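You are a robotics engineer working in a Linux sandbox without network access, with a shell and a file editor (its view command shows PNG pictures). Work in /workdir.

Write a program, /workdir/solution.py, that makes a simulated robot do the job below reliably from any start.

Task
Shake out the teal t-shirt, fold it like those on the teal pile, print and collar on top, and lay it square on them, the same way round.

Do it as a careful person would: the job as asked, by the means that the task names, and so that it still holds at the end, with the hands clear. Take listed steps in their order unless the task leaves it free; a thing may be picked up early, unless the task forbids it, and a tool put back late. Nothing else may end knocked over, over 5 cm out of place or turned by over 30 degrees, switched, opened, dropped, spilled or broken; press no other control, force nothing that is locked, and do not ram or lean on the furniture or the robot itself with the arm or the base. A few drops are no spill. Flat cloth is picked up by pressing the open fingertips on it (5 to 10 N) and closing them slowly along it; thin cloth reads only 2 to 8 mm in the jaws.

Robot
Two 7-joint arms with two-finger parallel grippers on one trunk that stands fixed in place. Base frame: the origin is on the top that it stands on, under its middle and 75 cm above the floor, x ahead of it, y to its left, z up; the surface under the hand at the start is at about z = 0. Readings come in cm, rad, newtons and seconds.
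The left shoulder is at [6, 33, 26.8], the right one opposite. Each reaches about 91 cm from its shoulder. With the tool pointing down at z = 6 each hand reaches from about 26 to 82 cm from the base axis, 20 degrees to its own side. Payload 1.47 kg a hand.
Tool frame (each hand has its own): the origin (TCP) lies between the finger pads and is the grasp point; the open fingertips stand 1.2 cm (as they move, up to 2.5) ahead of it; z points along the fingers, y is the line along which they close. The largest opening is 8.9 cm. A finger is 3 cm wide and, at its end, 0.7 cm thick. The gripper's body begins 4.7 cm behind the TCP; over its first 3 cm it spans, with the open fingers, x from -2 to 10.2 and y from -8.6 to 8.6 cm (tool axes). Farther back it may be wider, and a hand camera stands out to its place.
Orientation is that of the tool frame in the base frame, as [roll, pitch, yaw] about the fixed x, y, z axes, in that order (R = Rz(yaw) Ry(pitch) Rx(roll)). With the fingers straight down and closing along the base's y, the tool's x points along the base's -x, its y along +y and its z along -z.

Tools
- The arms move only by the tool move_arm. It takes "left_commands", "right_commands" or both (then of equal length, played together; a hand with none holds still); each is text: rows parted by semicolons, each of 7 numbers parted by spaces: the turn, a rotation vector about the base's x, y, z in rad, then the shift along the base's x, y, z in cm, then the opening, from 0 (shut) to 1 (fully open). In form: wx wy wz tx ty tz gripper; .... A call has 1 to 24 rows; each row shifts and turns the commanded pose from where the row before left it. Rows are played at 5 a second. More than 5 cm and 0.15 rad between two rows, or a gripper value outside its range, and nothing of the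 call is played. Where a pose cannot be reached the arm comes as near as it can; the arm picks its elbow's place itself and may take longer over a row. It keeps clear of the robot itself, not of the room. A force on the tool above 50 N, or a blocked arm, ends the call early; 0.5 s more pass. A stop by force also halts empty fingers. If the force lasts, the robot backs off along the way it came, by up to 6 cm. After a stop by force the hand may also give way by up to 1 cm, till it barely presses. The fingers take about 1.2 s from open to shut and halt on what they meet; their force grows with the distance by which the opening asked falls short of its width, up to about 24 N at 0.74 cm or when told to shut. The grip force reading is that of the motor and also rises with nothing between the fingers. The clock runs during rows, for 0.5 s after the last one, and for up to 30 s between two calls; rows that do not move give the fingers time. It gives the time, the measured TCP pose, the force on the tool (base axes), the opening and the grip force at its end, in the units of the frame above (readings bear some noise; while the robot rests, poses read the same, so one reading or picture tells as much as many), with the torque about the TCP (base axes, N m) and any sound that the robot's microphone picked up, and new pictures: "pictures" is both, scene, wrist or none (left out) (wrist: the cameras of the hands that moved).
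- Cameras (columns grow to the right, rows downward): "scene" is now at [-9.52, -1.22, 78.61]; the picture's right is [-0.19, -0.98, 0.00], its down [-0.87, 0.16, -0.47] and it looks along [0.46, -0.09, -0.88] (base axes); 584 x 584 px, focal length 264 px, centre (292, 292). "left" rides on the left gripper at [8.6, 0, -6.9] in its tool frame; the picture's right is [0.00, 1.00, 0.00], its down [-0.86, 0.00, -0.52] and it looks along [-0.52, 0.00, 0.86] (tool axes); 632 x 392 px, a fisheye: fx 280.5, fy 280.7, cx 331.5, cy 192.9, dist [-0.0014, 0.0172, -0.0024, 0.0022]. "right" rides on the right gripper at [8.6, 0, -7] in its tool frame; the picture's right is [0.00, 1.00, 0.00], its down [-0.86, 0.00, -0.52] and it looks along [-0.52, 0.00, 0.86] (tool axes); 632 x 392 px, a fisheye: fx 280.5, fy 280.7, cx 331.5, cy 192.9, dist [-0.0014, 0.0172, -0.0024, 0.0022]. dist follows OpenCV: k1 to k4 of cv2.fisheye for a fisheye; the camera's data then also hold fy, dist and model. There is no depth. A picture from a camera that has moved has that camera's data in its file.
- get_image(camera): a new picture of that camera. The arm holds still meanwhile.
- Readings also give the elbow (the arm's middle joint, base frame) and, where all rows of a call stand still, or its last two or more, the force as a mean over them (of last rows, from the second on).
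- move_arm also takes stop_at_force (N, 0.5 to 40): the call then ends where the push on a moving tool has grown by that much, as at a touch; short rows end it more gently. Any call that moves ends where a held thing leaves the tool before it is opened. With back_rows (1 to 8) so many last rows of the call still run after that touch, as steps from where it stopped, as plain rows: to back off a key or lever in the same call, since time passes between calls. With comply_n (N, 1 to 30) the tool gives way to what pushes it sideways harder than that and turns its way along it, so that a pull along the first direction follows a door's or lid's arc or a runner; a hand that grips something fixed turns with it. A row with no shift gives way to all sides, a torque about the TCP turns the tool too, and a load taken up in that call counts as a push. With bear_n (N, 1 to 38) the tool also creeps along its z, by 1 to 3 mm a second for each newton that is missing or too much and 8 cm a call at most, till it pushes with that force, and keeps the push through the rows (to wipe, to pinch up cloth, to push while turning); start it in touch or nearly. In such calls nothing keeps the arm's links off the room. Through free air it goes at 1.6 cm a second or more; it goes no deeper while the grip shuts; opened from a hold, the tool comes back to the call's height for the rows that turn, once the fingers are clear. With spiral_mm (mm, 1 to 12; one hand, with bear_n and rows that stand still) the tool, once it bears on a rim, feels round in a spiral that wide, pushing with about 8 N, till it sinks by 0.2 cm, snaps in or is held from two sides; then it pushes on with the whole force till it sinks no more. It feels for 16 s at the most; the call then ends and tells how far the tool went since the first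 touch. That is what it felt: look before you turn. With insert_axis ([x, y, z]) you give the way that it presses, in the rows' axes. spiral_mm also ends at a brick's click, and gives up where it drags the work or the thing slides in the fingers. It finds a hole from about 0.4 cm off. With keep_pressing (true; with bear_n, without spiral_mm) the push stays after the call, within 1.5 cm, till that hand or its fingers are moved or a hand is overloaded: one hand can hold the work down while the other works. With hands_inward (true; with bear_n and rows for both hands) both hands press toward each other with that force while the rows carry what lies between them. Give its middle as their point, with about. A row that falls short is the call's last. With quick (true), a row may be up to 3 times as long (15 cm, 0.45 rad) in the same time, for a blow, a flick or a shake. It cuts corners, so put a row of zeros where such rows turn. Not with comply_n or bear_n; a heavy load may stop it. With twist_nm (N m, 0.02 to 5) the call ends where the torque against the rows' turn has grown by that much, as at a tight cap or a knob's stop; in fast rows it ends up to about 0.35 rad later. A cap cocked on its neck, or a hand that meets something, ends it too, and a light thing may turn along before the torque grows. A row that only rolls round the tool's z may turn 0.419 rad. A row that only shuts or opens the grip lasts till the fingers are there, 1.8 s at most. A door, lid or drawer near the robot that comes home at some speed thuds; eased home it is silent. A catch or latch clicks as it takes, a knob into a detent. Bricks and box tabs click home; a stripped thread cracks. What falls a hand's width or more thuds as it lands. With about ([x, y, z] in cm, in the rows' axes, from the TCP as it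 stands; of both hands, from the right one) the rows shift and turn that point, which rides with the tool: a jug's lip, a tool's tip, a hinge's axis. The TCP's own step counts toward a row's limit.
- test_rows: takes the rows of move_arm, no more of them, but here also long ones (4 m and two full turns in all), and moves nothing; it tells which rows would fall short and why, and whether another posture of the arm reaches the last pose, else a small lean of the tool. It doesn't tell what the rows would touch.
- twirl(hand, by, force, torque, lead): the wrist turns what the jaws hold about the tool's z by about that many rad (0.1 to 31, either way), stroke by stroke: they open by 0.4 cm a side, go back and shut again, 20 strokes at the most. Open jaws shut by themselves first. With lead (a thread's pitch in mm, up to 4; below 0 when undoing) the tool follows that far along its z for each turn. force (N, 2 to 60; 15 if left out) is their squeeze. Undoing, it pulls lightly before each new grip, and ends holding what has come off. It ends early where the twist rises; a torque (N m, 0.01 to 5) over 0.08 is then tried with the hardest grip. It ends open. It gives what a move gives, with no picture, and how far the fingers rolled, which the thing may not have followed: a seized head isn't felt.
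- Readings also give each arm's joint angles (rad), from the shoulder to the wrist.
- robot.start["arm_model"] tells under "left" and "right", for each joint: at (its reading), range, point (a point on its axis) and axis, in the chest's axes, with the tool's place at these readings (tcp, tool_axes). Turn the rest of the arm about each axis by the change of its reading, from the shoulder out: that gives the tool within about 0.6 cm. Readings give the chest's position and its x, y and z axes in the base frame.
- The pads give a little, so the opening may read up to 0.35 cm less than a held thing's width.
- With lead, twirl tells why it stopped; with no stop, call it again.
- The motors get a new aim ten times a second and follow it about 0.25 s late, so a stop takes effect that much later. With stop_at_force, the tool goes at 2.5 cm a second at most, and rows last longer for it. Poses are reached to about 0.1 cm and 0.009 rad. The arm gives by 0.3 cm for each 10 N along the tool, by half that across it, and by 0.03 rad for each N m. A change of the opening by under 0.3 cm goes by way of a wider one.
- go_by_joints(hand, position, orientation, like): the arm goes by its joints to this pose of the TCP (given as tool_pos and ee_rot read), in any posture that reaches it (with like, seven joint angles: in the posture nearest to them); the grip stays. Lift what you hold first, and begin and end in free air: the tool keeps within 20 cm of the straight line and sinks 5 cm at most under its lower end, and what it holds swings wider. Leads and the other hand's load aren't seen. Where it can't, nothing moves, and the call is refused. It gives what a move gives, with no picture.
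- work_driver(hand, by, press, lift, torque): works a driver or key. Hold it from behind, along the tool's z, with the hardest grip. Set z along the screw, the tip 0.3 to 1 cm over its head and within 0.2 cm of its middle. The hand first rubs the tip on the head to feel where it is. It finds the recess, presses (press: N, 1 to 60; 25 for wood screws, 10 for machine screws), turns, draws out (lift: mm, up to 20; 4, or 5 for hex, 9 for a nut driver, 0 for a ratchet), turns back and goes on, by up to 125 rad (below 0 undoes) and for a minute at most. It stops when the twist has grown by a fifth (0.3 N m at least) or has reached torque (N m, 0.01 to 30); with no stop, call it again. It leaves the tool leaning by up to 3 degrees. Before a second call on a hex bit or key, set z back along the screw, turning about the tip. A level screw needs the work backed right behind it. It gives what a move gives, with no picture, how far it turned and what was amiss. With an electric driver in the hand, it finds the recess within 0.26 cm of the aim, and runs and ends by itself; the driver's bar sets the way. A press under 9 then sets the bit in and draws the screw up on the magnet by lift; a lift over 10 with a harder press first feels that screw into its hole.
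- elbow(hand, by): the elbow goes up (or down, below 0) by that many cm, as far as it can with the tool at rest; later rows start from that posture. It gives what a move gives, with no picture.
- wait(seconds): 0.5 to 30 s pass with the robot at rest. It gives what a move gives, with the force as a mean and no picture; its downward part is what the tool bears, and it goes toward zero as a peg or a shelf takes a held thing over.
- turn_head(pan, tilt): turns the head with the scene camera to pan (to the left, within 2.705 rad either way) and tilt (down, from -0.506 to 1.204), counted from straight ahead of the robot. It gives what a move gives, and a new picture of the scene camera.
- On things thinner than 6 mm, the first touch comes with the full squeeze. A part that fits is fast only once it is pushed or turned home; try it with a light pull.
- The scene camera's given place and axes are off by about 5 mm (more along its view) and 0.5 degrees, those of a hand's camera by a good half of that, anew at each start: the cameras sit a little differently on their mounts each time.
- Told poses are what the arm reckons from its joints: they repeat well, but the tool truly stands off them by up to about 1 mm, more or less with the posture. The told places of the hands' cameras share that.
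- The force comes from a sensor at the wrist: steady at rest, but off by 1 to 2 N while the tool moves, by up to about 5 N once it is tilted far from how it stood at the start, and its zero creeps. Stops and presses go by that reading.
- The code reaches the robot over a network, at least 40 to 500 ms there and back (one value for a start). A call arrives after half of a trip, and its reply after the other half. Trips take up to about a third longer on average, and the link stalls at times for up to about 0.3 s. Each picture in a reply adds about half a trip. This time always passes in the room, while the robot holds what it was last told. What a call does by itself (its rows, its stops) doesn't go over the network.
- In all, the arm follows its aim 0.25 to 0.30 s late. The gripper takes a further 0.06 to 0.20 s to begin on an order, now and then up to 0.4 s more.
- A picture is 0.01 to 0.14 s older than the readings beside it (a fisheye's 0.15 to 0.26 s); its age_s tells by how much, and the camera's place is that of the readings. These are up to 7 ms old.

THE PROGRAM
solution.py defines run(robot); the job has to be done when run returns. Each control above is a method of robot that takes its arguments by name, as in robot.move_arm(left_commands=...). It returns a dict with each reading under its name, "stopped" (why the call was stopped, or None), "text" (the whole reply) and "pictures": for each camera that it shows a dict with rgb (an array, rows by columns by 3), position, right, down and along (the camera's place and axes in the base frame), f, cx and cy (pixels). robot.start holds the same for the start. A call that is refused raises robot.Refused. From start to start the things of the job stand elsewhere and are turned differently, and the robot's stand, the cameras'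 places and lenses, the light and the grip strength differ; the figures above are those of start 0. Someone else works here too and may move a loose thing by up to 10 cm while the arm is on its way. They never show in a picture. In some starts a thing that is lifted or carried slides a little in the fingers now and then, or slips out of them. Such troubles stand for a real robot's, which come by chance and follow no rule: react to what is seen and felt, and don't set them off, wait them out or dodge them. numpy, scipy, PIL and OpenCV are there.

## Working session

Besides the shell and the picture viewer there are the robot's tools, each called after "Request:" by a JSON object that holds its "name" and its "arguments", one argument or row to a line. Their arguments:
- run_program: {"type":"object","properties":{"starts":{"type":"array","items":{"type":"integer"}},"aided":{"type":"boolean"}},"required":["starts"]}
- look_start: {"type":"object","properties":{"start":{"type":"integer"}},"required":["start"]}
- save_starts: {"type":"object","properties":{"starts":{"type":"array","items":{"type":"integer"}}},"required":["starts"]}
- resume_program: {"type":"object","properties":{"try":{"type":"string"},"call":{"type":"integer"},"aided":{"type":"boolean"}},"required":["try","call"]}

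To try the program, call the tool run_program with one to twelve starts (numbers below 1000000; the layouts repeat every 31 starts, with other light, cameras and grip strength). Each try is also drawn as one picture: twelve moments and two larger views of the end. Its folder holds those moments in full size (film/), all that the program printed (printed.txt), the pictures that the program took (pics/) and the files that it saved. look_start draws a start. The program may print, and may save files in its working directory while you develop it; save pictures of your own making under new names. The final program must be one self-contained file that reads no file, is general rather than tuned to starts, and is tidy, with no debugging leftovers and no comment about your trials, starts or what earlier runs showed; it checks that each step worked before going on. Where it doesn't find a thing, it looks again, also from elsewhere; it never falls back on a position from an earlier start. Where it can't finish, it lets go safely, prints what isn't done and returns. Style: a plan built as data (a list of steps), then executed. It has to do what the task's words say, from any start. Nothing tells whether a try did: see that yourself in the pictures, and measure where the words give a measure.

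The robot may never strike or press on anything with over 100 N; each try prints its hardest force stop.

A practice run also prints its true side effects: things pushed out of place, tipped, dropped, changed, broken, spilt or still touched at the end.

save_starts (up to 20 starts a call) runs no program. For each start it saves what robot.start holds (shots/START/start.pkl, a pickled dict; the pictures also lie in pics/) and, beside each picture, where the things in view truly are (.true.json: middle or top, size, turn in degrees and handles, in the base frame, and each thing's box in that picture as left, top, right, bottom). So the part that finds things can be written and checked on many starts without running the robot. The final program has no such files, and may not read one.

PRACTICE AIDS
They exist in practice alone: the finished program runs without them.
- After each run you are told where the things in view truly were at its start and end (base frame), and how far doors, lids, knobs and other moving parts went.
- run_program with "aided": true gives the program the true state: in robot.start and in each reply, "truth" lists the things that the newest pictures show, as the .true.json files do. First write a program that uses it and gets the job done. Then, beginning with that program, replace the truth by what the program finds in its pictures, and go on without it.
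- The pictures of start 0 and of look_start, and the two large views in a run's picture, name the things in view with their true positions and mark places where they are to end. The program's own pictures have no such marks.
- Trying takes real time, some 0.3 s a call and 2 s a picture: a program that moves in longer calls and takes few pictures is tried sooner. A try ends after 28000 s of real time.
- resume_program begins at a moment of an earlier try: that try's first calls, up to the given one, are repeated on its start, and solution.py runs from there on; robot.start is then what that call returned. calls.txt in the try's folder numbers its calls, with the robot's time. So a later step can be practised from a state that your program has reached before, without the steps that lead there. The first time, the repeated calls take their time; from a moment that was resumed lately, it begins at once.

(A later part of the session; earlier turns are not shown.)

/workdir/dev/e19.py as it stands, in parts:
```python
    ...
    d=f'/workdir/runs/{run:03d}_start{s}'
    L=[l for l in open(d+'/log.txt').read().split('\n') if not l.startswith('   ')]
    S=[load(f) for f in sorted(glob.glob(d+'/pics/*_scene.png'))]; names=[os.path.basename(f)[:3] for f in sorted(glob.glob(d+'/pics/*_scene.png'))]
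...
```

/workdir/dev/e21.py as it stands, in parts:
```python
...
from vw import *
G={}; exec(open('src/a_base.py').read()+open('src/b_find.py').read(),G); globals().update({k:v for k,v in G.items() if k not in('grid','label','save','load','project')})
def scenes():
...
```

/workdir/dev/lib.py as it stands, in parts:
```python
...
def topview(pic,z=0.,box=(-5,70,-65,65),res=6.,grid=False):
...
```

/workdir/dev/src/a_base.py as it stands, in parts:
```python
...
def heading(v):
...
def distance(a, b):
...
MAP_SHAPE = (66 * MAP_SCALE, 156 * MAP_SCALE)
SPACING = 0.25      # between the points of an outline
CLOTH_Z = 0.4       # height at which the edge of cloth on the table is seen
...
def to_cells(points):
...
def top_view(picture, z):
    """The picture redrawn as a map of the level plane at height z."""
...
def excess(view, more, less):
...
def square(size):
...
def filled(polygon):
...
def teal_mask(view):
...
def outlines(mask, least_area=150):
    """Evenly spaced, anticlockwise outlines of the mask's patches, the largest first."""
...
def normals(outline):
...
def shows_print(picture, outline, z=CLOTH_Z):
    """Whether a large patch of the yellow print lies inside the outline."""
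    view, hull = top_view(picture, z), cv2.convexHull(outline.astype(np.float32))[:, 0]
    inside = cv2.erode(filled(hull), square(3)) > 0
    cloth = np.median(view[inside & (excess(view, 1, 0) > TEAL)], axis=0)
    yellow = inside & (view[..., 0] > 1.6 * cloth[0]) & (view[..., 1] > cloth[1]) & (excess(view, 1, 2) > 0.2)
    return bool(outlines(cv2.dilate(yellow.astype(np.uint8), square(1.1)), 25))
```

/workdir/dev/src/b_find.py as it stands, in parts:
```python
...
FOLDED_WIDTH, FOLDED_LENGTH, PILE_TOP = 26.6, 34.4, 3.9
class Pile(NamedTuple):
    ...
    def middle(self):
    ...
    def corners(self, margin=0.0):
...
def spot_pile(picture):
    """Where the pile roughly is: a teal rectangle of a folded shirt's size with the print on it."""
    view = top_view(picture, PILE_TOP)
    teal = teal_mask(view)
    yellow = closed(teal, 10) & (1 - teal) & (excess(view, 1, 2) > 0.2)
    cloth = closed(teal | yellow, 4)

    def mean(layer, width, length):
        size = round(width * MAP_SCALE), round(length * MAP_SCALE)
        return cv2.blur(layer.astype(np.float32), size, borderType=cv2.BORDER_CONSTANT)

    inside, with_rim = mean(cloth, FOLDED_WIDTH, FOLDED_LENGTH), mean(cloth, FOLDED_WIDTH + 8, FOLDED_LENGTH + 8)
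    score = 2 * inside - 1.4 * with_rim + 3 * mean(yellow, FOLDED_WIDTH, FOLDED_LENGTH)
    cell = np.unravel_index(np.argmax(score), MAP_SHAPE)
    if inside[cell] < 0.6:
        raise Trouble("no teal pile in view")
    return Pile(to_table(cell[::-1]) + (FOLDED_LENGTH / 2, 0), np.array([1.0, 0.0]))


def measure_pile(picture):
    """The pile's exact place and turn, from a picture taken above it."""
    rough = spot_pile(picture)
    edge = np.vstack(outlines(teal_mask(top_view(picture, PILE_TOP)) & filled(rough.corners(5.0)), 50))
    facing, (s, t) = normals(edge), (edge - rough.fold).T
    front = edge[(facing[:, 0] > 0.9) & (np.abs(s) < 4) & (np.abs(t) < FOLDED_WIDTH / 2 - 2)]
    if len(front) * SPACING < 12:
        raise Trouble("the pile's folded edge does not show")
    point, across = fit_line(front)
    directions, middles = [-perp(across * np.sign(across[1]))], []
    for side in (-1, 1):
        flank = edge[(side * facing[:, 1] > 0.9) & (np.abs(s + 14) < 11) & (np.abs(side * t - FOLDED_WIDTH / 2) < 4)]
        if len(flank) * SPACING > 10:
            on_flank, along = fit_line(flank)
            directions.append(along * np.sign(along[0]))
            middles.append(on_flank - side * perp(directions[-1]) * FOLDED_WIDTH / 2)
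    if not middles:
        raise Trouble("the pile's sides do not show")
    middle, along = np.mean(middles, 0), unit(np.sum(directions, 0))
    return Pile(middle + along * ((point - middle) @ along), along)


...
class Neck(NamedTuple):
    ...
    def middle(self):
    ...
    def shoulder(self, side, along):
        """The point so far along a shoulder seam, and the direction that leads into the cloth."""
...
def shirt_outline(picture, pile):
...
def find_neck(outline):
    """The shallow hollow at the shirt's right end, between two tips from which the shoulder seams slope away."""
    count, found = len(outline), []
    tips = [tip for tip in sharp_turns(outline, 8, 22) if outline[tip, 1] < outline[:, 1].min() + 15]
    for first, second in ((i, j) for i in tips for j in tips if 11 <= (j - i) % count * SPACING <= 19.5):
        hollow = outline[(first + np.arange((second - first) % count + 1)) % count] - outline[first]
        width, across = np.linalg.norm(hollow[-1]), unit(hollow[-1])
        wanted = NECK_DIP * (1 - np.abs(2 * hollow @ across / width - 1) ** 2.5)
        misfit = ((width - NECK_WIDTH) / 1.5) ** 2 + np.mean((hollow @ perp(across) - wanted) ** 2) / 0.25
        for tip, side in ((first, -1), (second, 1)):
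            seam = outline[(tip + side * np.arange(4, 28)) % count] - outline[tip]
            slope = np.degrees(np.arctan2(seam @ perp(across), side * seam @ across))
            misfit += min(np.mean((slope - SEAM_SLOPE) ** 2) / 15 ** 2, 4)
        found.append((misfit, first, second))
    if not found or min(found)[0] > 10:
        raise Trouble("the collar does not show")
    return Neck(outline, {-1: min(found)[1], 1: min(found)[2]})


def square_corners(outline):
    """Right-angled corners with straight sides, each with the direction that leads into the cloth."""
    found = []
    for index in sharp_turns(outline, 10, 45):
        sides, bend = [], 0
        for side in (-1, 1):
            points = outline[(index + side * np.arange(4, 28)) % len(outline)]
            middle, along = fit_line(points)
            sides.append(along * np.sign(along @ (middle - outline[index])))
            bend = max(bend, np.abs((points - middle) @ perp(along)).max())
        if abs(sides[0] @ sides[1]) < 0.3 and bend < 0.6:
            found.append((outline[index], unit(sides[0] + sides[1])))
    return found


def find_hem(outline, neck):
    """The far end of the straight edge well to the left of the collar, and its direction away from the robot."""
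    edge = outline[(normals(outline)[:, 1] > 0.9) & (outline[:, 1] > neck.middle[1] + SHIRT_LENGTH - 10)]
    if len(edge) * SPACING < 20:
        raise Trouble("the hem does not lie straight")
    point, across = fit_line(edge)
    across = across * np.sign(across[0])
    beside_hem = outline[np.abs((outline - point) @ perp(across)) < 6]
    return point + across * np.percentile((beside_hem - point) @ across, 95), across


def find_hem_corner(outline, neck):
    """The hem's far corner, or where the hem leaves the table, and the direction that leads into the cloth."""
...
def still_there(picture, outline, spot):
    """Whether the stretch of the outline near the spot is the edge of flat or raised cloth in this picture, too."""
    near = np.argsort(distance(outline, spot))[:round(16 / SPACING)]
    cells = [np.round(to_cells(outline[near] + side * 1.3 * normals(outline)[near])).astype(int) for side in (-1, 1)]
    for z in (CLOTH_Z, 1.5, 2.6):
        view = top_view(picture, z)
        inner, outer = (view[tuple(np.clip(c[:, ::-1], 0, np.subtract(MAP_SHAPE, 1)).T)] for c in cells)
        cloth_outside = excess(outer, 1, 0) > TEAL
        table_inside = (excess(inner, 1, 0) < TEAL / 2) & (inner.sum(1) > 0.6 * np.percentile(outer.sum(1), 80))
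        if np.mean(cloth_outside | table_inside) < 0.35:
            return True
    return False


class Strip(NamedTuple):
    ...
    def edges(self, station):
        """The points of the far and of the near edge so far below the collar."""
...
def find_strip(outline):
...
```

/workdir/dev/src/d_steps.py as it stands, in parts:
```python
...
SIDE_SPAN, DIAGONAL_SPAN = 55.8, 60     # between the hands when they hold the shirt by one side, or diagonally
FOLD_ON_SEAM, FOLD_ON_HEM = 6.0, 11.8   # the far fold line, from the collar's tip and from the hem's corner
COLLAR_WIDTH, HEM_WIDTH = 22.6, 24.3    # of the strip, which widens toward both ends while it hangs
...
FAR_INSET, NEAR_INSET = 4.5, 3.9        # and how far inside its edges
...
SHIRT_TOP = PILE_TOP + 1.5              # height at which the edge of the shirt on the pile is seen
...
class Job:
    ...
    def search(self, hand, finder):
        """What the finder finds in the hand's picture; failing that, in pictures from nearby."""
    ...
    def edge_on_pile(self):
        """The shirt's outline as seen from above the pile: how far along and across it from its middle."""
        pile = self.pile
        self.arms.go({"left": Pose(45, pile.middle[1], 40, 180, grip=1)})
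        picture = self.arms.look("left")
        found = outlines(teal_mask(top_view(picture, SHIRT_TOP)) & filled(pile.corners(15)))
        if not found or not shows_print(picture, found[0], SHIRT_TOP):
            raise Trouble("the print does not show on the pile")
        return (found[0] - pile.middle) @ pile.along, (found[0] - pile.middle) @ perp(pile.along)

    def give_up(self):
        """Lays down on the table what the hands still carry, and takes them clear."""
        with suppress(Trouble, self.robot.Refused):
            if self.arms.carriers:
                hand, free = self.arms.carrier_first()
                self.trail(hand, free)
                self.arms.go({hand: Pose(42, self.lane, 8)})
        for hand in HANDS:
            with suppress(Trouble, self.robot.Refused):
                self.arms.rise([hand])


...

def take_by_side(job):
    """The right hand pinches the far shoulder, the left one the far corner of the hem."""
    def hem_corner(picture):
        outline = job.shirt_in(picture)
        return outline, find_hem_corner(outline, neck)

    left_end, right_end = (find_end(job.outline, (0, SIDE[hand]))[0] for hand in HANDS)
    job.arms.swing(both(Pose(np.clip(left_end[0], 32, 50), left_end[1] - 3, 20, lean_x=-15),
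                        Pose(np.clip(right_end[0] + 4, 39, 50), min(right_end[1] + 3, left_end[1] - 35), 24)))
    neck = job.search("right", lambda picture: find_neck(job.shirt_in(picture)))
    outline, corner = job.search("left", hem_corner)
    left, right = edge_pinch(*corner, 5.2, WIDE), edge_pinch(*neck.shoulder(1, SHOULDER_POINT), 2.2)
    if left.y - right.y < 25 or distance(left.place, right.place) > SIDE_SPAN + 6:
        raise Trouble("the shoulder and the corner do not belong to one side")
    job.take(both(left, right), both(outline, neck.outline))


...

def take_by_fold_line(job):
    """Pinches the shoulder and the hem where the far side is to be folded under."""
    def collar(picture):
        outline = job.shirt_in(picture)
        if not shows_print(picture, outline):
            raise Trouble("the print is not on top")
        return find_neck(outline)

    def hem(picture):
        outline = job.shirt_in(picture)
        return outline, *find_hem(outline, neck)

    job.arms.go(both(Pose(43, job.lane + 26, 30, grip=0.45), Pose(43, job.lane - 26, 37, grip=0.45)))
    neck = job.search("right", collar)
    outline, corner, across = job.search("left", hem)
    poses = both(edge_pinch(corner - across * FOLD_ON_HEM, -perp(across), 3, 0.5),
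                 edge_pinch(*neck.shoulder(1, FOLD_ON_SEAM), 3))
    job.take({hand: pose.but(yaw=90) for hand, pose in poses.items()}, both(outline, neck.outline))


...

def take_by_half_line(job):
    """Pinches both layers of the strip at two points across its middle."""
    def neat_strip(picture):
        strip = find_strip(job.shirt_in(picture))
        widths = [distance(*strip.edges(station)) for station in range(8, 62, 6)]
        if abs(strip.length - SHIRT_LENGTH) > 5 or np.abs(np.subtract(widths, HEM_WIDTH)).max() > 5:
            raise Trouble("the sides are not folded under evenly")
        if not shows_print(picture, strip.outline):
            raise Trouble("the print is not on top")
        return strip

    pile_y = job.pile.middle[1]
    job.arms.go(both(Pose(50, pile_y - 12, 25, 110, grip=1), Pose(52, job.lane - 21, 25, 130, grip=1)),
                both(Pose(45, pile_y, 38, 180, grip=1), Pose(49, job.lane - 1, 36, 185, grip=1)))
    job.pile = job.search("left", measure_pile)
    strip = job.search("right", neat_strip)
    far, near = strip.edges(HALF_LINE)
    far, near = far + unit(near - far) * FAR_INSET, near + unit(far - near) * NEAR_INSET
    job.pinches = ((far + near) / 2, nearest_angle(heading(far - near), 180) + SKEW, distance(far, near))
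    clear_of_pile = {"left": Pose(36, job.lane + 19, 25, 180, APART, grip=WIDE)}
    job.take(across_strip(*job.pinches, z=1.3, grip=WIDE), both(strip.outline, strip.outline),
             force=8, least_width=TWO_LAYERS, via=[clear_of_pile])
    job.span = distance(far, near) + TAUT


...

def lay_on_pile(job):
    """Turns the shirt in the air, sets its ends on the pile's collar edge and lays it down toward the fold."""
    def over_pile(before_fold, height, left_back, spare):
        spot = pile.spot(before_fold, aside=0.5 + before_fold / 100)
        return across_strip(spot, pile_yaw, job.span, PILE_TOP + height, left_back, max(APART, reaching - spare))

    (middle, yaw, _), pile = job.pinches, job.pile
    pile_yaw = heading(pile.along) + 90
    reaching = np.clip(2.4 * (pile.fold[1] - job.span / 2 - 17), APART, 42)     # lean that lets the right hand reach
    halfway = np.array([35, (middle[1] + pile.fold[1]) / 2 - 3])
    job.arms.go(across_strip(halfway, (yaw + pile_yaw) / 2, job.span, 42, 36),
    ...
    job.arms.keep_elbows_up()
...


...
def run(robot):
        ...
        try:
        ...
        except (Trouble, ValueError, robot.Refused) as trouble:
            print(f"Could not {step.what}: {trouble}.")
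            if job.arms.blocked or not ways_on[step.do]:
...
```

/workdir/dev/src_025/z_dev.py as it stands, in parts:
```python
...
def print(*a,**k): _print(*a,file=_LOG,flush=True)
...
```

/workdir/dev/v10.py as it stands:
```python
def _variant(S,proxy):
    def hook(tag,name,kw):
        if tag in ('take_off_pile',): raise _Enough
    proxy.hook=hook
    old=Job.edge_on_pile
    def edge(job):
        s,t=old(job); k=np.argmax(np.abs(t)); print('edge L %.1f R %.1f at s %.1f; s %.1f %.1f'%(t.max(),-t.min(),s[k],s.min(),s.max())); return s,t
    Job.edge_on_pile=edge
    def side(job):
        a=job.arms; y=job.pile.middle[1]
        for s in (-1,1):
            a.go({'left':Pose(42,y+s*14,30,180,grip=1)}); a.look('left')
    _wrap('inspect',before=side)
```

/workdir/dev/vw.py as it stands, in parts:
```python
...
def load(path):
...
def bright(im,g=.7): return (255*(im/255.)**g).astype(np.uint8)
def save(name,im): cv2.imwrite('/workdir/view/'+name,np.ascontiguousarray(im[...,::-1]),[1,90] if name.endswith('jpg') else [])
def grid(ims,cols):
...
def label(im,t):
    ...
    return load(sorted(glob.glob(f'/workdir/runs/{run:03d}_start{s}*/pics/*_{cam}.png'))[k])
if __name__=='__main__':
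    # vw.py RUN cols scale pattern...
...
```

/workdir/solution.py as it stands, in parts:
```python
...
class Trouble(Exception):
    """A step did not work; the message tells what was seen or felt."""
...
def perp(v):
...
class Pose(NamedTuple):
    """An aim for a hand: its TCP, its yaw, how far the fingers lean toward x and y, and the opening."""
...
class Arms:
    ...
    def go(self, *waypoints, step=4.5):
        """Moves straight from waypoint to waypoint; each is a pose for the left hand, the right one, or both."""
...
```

View /workdir/view/v.jpg

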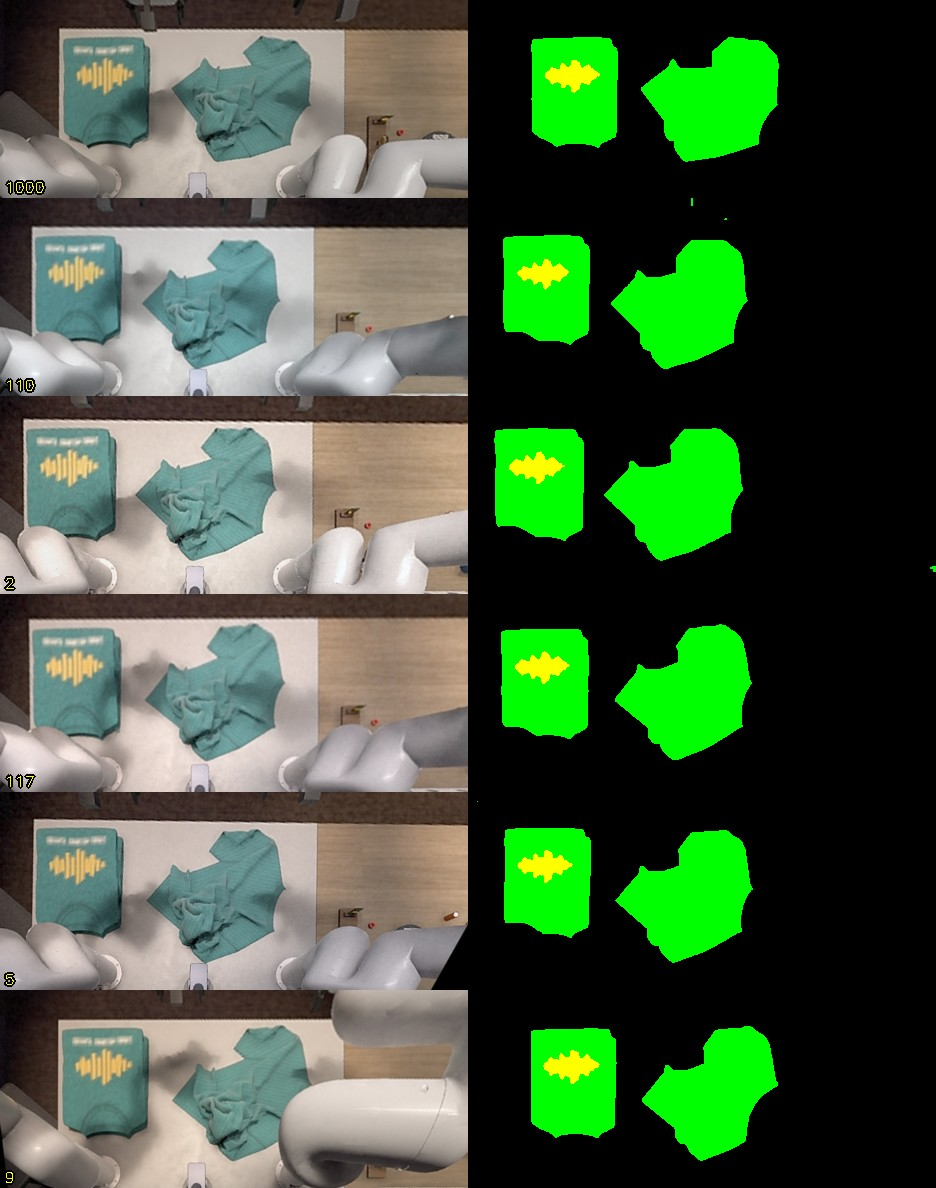

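```bash
cd /workdir/dev; python3 - <<'P'
f='src/b_find.py'; s=open(f).read()
s=s.replace('''    score = 2 * inside - 1.4 * with_rim + 3 * mean(yellow, FOLDED_WIDTH, FOLDED_LENGTH)
    cell = np.unravel_index(np.argmax(score), MAP_SHAPE)
    if inside[cell] < 0.6:''','''    printed = mean(yellow, FOLDED_WIDTH, FOLDED_LENGTH)
    cell = np.unravel_index(np.argmax(2 * inside - 1.4 * with_rim + 3 * printed), MAP_SHAPE)
    if inside[cell] < 0.75 or printed[cell] < 0.03:''')
open(f,'w').write(s)
P
ls ../runs/028_start213/pics | grep png | tr '\n' ' '; grep look ../runs/028_start213/log.txt | tr '\n' ';'
cat > e22.py <<'P'
"""margins of all detectors"""
import glob,re,sys,numpy as np
from vw import load
from multiprocessing import Pool
src=open('src/a_base.py').read()+open('src/b_find.py').read()
src=src.replace("    if not found or min(found)[0] > 10:","    M['misfit']=min(found)[0] if found else 99; b=min(found); M['next']=min([f[0] for f in found if distance(outline[f[1]],outline[b[1]])+distance(outline[f[2]],outline[b[2]])>3],default=99)-b[0]\n    if not found or min(found)[0] > 10:")
src=src.replace("        if np.mean(cloth_outside","        M['still']=min(M.get('still',9),np.mean(cloth_outside | table_inside))\n        if 0 and np.mean(cloth_outside")
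src=src.replace("    return bool(outlines(cv2.dilate(yellow","    M['print']=max([cv2.contourArea(o.astype(np.float32)) for o in outlines(cv2.dilate(yellow.astype(np.uint8), square(1.1)), 2)],default=0)\n    return bool(outlines(cv2.dilate(yellow")
src=src.replace("    if inside[cell] < 0.75","    M['inside']=inside[cell]; M['printed']=printed[cell]\n    if inside[cell] < 0.75")
src=src.replace("    if len(front) * SPACING < 12","    M['front']=len(front)*SPACING\n    if len(front) * SPACING < 12")
src=src.replace("        if len(flank) * SPACING > 10","        M['flank%d'%side]=len(flank)*SPACING\n        if len(flank) * SPACING > 10")
src=src.replace("    if len(edge) * SPACING < 20","    M['hem']=len(edge)*SPACING\n    if len(edge) * SPACING < 20")
src=src.replace("        if abs(sides[0] @ sides[1]) < 0.3","        M.setdefault('_c',[]).append((outline[index],abs(sides[0] @ sides[1]),bend))\n        if abs(sides[0] @ sides[1]) < 0.3")
M={}; exec(src)
def one(d):
    R={}
    def put(k):
        for a,b in M.items():
            if a[0]!='_': R[k+' '+a]=b
        M.clear()
    def teal(p,o,z=CLOTH_Z):
        v=excess(top_view(p,z),1,0); n=normals(o); ok=o[:,0]<57
        c=[np.clip(np.round(to_cells(o[ok]+s*1.5*n[ok])).astype(int)[:,::-1],0,np.subtract(MAP_SHAPE,1)) for s in(-1,1)]
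        M['teal_in']=np.percentile(v[tuple(c[0].T)],25); M['teal_out']=np.percentile(v[tuple(c[1].T)],75)
    log=open(d+'/log.txt').read()
    if 'Could not' in log or 'lay_on_pile' not in log: return d,R
    looks=re.findall(r'#\d+ (\S+) look (\w+)',log); F=sorted(glob.glob(d+'/pics/*.png'))[3:]
    if len(F)!=len(looks): return d,R
    P={}
    for k,f in zip(looks,F): P.setdefault(k,[]).append(load(f))
    try:
        p=P['survey','scene'][0]; pile=spot_pile(p); M['dy']=pile.middle[1]-min((41.4,36.4,31.4),key=lambda y:abs(y-float(re.findall(r'pile \[[\d.]+, ([\d.]+)',log)[-1]))); o=shirt_outline(p,pile); teal(p,o); put('0scene')
        r,l=P['take_by_side','right'],P['take_by_side','left']; R['1 looks']=len(r)+len(l)
        o=shirt_outline(r[-2],pile); neck=find_neck(o); teal(r[-2],o); still_there(r[-1],o,neck.shoulder(1,12)[0]); put('1right')
        o=shirt_outline(l[-2],pile); c=find_hem_corner(o,neck); teal(l[-2],o); k=min(M['_c'],key=lambda k:distance(k[0],c[0])); M['sq'],M['bend']=k[1:]; still_there(l[-1],o,c[0]+5*c[1]); put('1left')
        r,l=P['take_by_fold_line','right'],P['take_by_fold_line','left']; R['2 looks']=len(r)+len(l)
        o=shirt_outline(r[-2],pile); shows_print(r[-2],o); neck=find_neck(o); teal(r[-2],o); still_there(r[-1],o,neck.shoulder(1,6)[0]); M['neck_x']=neck.middle[0]; put('2right')
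        o=shirt_outline(l[-2],pile); c,a=find_hem(o,neck); teal(l[-2],o); still_there(l[-1],o,c-a*11.5); M['corner_x']=c[0]; M['angle']=heading(a); M['dy']=c[1]-neck.middle[1]; put('2left')
        r,l=P['take_by_half_line','right'],P['take_by_half_line','left']; R['3 looks']=len(r)+len(l)
        pile=measure_pile(l[-2]); M['x']=pile.fold[0]; M['y']=(pile.fold[1]-31.4+2.5)%5-2.5; M['ang']=heading(pile.along); put('3pile')
        o=shirt_outline(r[-2],pile); st=find_strip(o); shows_print(r[-2],o); w=[distance(*st.edges(s)) for s in range(8,62,6)]; M['L']=st.length; M['wmin']=min(w); M['wmax']=max(w); teal(r[-2],o)
        still_there(r[-1],o,st.edges(36)[0]); put('3right'); still_there(l[-1],o,st.edges(36)[1]); put('3left')
        p=P['inspect','left'][-1]; o=outlines(teal_mask(top_view(p,5.4))&filled(pile.corners(15)))[0]; shows_print(p,o,5.4); put('4')
        for st in('take_by_side','take_by_fold_line','take_by_half_line'):
            m=re.findall(st+r' pinch: l.*? w([\d.]+) .*? w([\d.]+) ',log)[-1]; R['w '+st+' l'],R['w '+st+' r']=map(float,m)
    except Exception as e: print(d,repr(e))
    return d,R
if __name__=='__main__':
    A=[(d,R) for d,R in Pool(4).map(one,[d for r in sys.argv[1:] for d in sorted(glob.glob(f'/workdir/runs/{int(r):03d}_start*'))]) if R]; print(len(A))
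    for k in sorted({k for d,R in A for k in R}):
        v=sorted((R[k],d[-12:].replace('_start',':')) for d,R in A if k in R)
        print('%-24s'%k,' '.join('%.2f'%x[0] for x in v[:3]),'| %.2f |'%v[len(v)//2][0],' '.join('%.2f'%x[0] for x in v[-3:]),'  ',v[0][1],v[-1][1])
P
python3 e22.py 19 20 21 22 23 24 25 28
```

```text
000_left.png 000_right.png 000_scene.png 001_scene.png 005_right.png 006_left.png 008_left.png 009_right.png 020_right.png 021_left.png 024_left.png 025_right.png 036_left.png 037_right.png 040_left.png 041_right.png 062_left.png 065_left.png 067_left.png 069_left.png #1 survey look scene;#4 take_by_side look right;#5 take_by_side look left;#7 take_by_side look left;#8 take_by_side look right;#16 take_by_fold_line look right;#17 take_by_fold_line look left;#19 take_by_fold_line look left;#20 take_by_fold_line look right;#28 take_by_half_line look left;#29 take_by_half_line look right;#31 take_by_half_line look left;#32 take_by_half_line look right;#47 tuck_in look left;#49 ? look left;#51 ? look left;#53 inspect look left;71
0scene dy                -2.48 -1.98 -1.98 | -0.48 | 0.68 0.68 0.68    028:216 028:220
0scene inside            0.95 0.96 0.96 | 0.97 | 0.99 0.99 0.99    028:216 028:220
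0scene printed           0.10 0.11 0.11 | 0.12 | 0.13 0.13 0.13    019:110 023:115
0scene teal_in           0.17 0.19 0.19 | 0.21 | 0.24 0.24 0.26    028:219 019:110
0scene teal_out          -0.08 -0.07 -0.06 | -0.04 | 0.00 0.00 0.00    028:219 019:110
1 looks                  4.00 4.00 4.00 | 4.00 | 4.00 4.00 4.00    019:105 028:223
1left bend               0.00 0.00 0.00 | 0.04 | 0.06 0.06 0.07    019:116 019:105
1left sq                 0.00 0.00 0.00 | 0.01 | 0.02 0.02 0.02    019:116 022:209
1left still              0.02 0.03 0.03 | 0.08 | 0.12 0.12 0.14    028:214 021:122
1left teal_in            0.15 0.15 0.15 | 0.17 | 0.21 0.21 0.21    019:106 022:204
1left teal_out           0.00 0.00 0.00 | 0.00 | 0.00 0.00 0.00    019:105 028:223
1right misfit            3.29 3.35 3.38 | 3.87 | 4.52 4.56 4.60    028:213 020:113
1right next              15.33 16.19 16.38 | 95.12 | 95.62 95.65 95.71    028:219 028:213
1right still             0.00 0.00 0.00 | 0.00 | 0.00 0.00 0.00    019:105 028:223
1right teal_in           0.15 0.16 0.17 | 0.19 | 0.23 0.23 0.24    022:211 019:109
1right teal_out          -0.09 -0.08 -0.07 | -0.05 | -0.01 -0.01 -0.00    022:211 019:109
2 looks                  4.00 4.00 4.00 | 4.00 | 4.00 4.00 4.00    019:105 028:223
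2left angle              -2.87 -2.64 -2.03 | 4.93 | 6.61 6.62 6.65    021:119 022:210
2left corner_x           56.41 56.45 56.45 | 57.61 | 61.49 61.51 61.56    022:208 025:119
2left dy                 64.36 64.43 64.49 | 67.83 | 68.30 68.32 68.55    021:119 022:201
2left hem                37.75 37.75 38.50 | 40.50 | 46.25 46.25 46.75    021:117 020:124
2left still              0.03 0.08 0.08 | 0.14 | 0.22 0.22 0.22    028:214 028:221
2left teal_in            0.17 0.19 0.19 | 0.22 | 0.26 0.26 0.26    028:214 022:204
2left teal_out           0.00 0.00 0.00 | 0.00 | 0.00 0.00 0.00    019:105 028:223
2right misfit            1.15 1.20 1.23 | 1.72 | 2.24 2.31 2.42    020:123 019:116
2right neck_x            34.74 34.80 34.88 | 36.00 | 37.29 37.42 37.81    028:220 022:209
2right next              11.23 11.59 11.70 | 16.41 | 20.94 21.00 21.16    019:115 019:110
2right print             84.40 84.41 89.29 | 99.93 | 112.00 113.91 114.92    020:124 022:201
2right still             0.00 0.00 0.00 | 0.00 | 0.00 0.00 0.00    019:105 028:223
2right teal_in           0.14 0.15 0.16 | 0.18 | 0.20 0.20 0.20    022:211 025:119
2right teal_out          -0.08 -0.07 -0.06 | -0.03 | 0.00 0.01 0.01    022:211 019:108
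3 looks                  4.00 4.00 4.00 | 4.00 | 4.00 4.00 4.00    019:105 028:223
3left still              0.00 0.00 0.00 | 0.08 | 0.20 0.20 0.22    019:109 020:114
3pile ang                0.18 0.20 0.27 | 0.77 | 1.41 1.42 1.45    028:223 021:118
3pile flank-1            22.00 22.00 22.00 | 22.25 | 22.25 22.25 22.25    019:105 028:221
3pile flank1             22.00 22.00 22.00 | 22.25 | 22.25 22.25 22.25    019:107 028:223
3pile front              22.75 22.75 22.75 | 22.75 | 23.00 23.00 23.00    019:108 028:217
3pile inside             0.94 0.94 0.94 | 0.96 | 0.97 0.97 0.98    019:107 022:201
3pile printed            0.11 0.11 0.11 | 0.12 | 0.13 0.13 0.14    028:218 022:207
3pile x                  54.06 54.08 54.17 | 54.50 | 55.09 55.09 55.13    022:205 022:206
3pile y                  -0.25 -0.20 -0.15 | 0.36 | 0.84 0.91 1.04    019:105 022:200
3right L                 66.86 66.86 66.93 | 68.21 | 69.86 70.08 70.38    019:108 023:116
3right print             60.24 61.16 64.57 | 143.08 | 151.29 152.35 155.92    020:124 028:216
3right still             0.00 0.00 0.00 | 0.00 | 0.09 0.09 0.11    019:105 028:223
3right teal_in           0.15 0.16 0.18 | 0.20 | 0.24 0.24 0.24    022:211 019:109
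3right teal_out          -0.09 -0.08 -0.07 | -0.05 | -0.02 -0.02 -0.01    022:211 019:109
3right wmax              24.00 24.35 24.52 | 26.00 | 27.32 27.46 27.89    028:220 019:109
3right wmin              22.24 22.39 22.76 | 24.59 | 26.33 26.33 26.34    028:223 019:109
4 print                  62.03 70.90 83.48 | 111.06 | 131.84 138.35 138.57    020:115 022:202
w take_by_fold_line l    0.35 0.35 0.36 | 0.40 | 0.49 0.51 0.51    020:114 022:208
w take_by_fold_line r    0.35 0.35 0.35 | 0.37 | 0.49 0.53 0.64    019:107 020:116
w take_by_half_line l    0.64 0.67 0.67 | 0.76 | 0.88 0.91 0.99    023:116 019:107
w take_by_half_line r    0.55 0.59 0.62 | 0.72 | 0.84 0.85 0.92    022:203 019:106
w take_by_side l         0.28 0.29 0.32 | 0.40 | 0.49 0.55 0.55    028:213 025:118
w take_by_side r         0.35 0.35 0.35 | 0.41 | 0.56 0.56 0.57    020:122 022:201
```

```bash
cd /workdir/dev; cat > e23.py <<'P'
import sys,glob,re,numpy as np
from vw import *
ims=[]
for a in sys.argv[1:]:
    r,s=a.split(':'); d=glob.glob(f'/workdir/runs/{int(r):03d}_start{s}')[0]
    P=[load(f) for f in sorted(glob.glob(d+'/pics/*_left.png'))]
    yp=P[-1]['position'][1]; ov=[p for p in P if abs(p['position'][1]-yp)<2 and p['position'][2]>40 and p['position'][0]>50]
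    R=[load(f) for f in sorted(glob.glob(d+'/pics/*_right.png'))]
    ims.append(label(bright(topview(R[-2],.5,box=(22,60,yp-92,yp-12),res=8.),.6).transpose(1,0,2)[::-1][::1].copy(),a))
    for p in (ov[1],ov[-1]):
        im=topview(p,5.5,box=(14,60,yp-20,yp+20),res=13.); g=im.astype(float); ims.append(label(np.clip(g*130/np.median(g[200:400,150:350,1]),0,255).astype(np.uint8),a))
save('v.jpg',grid(ims,3))
P
python3 e23.py 28:221 28:223 28:212
```

```text
(no output)
```

View /workdir/view/v.jpg

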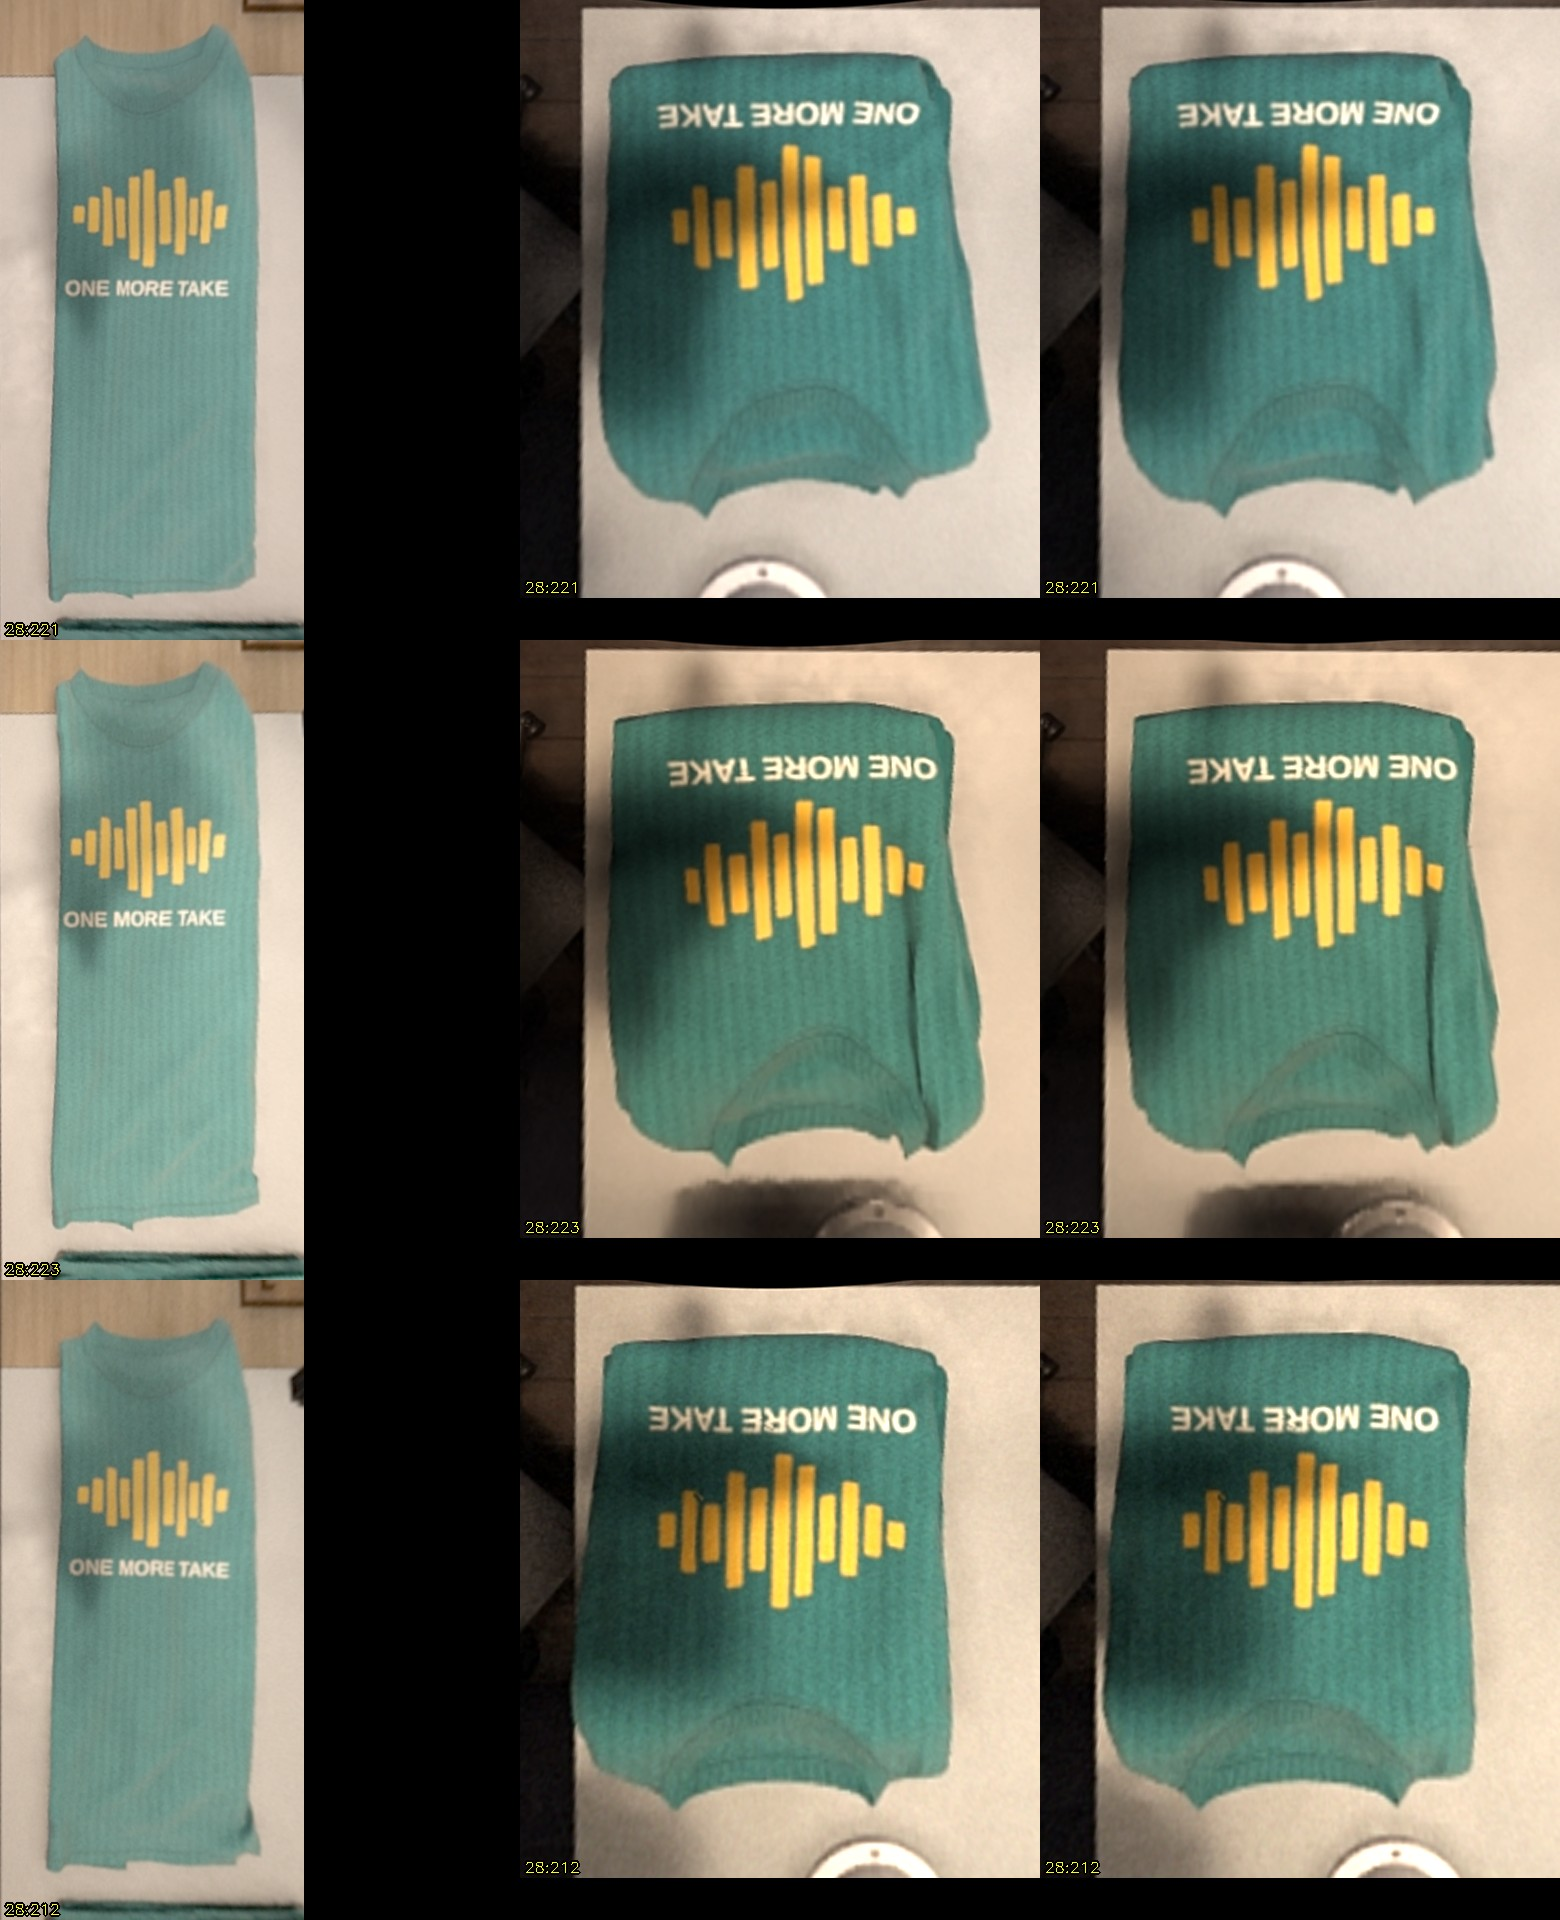

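```bash
cd /workdir/dev; python3 - <<'P'
f='src/d_steps.py'; s=open(f).read()
def rep(a,b):
    global s
    assert s.count(a)==1,(a,s.count(a)); s=s.replace(a,b)
rep("6.0, 11.8 ","6.5, 11.8 ")
rep("aside=0.5 + before_fold / 100)","aside=(FAR_INSET - NEAR_INSET) / 2 + before_fold / 100)")
a=s.index("        pile = self.pile\n        self.arms.go({\"left\": Pose(45"); b=s.index("    def give_up(self):")
s=s[:a]+'''        def edge(picture):
            found = outlines(teal_mask(top_view(picture, SHIRT_TOP)) & filled(self.pile.corners(15)))
            if not found or not shows_print(picture, found[0], SHIRT_TOP):
                raise Trouble("the print does not show on the pile")
            return found[0] - self.pile.middle

        self.arms.go({"left": Pose(45, self.pile.middle[1], 40, 180, grip=1)})
        outline = self.search("left", edge)
        return outline @ self.pile.along, outline @ perp(self.pile.along)

'''+s[b:]
open(f,'w').write(s)
P
./mk2.sh v10.py; cd /tmp; python3 /workdir/dev/fake3.py 118 0 >/dev/null; tail -4 /tmp/log.txt | cut -c1-170; grep -c "Could not" /tmp/log.txt; cd /workdir; dev/mk2.sh final; cd /tmp; python3 /workdir/dev/fake3.py 118 0 | tail -2; cd /workdir; awk 'length>120' solution.py; python3 -m pyflakes solution.py 2>&1 | head; wc -l solution.py; grep -n -i "start\b\|run [0-9]\|trial\|debug\|open(" solution.py; cp -r dev/src dev/src_029
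```

```text
#59 [110.0/2] inspect : l[45.  41.7 40. ] w8.87 F[0. 0. 0.] e[ 4 32 57] q7 -0.2 r[44.   6.7 26. ] w8.87 F[0. 0. 0.] e[ 15 -24  54] q7 2.3 
#60 inspect look left
edge L 13.5 R 13.0 at s -7.9; s -17.6 17.3
The shirt lies folded on the pile.
0
   !! right short 0.0 q7 2.75 q4 1.50
The shirt lies folded on the pile.
python3.13: No module named pyflakes
961 solution.py
417:        self.robot, self.reading, self.carriers, self.blocked = robot, robot.start, set(), False
```

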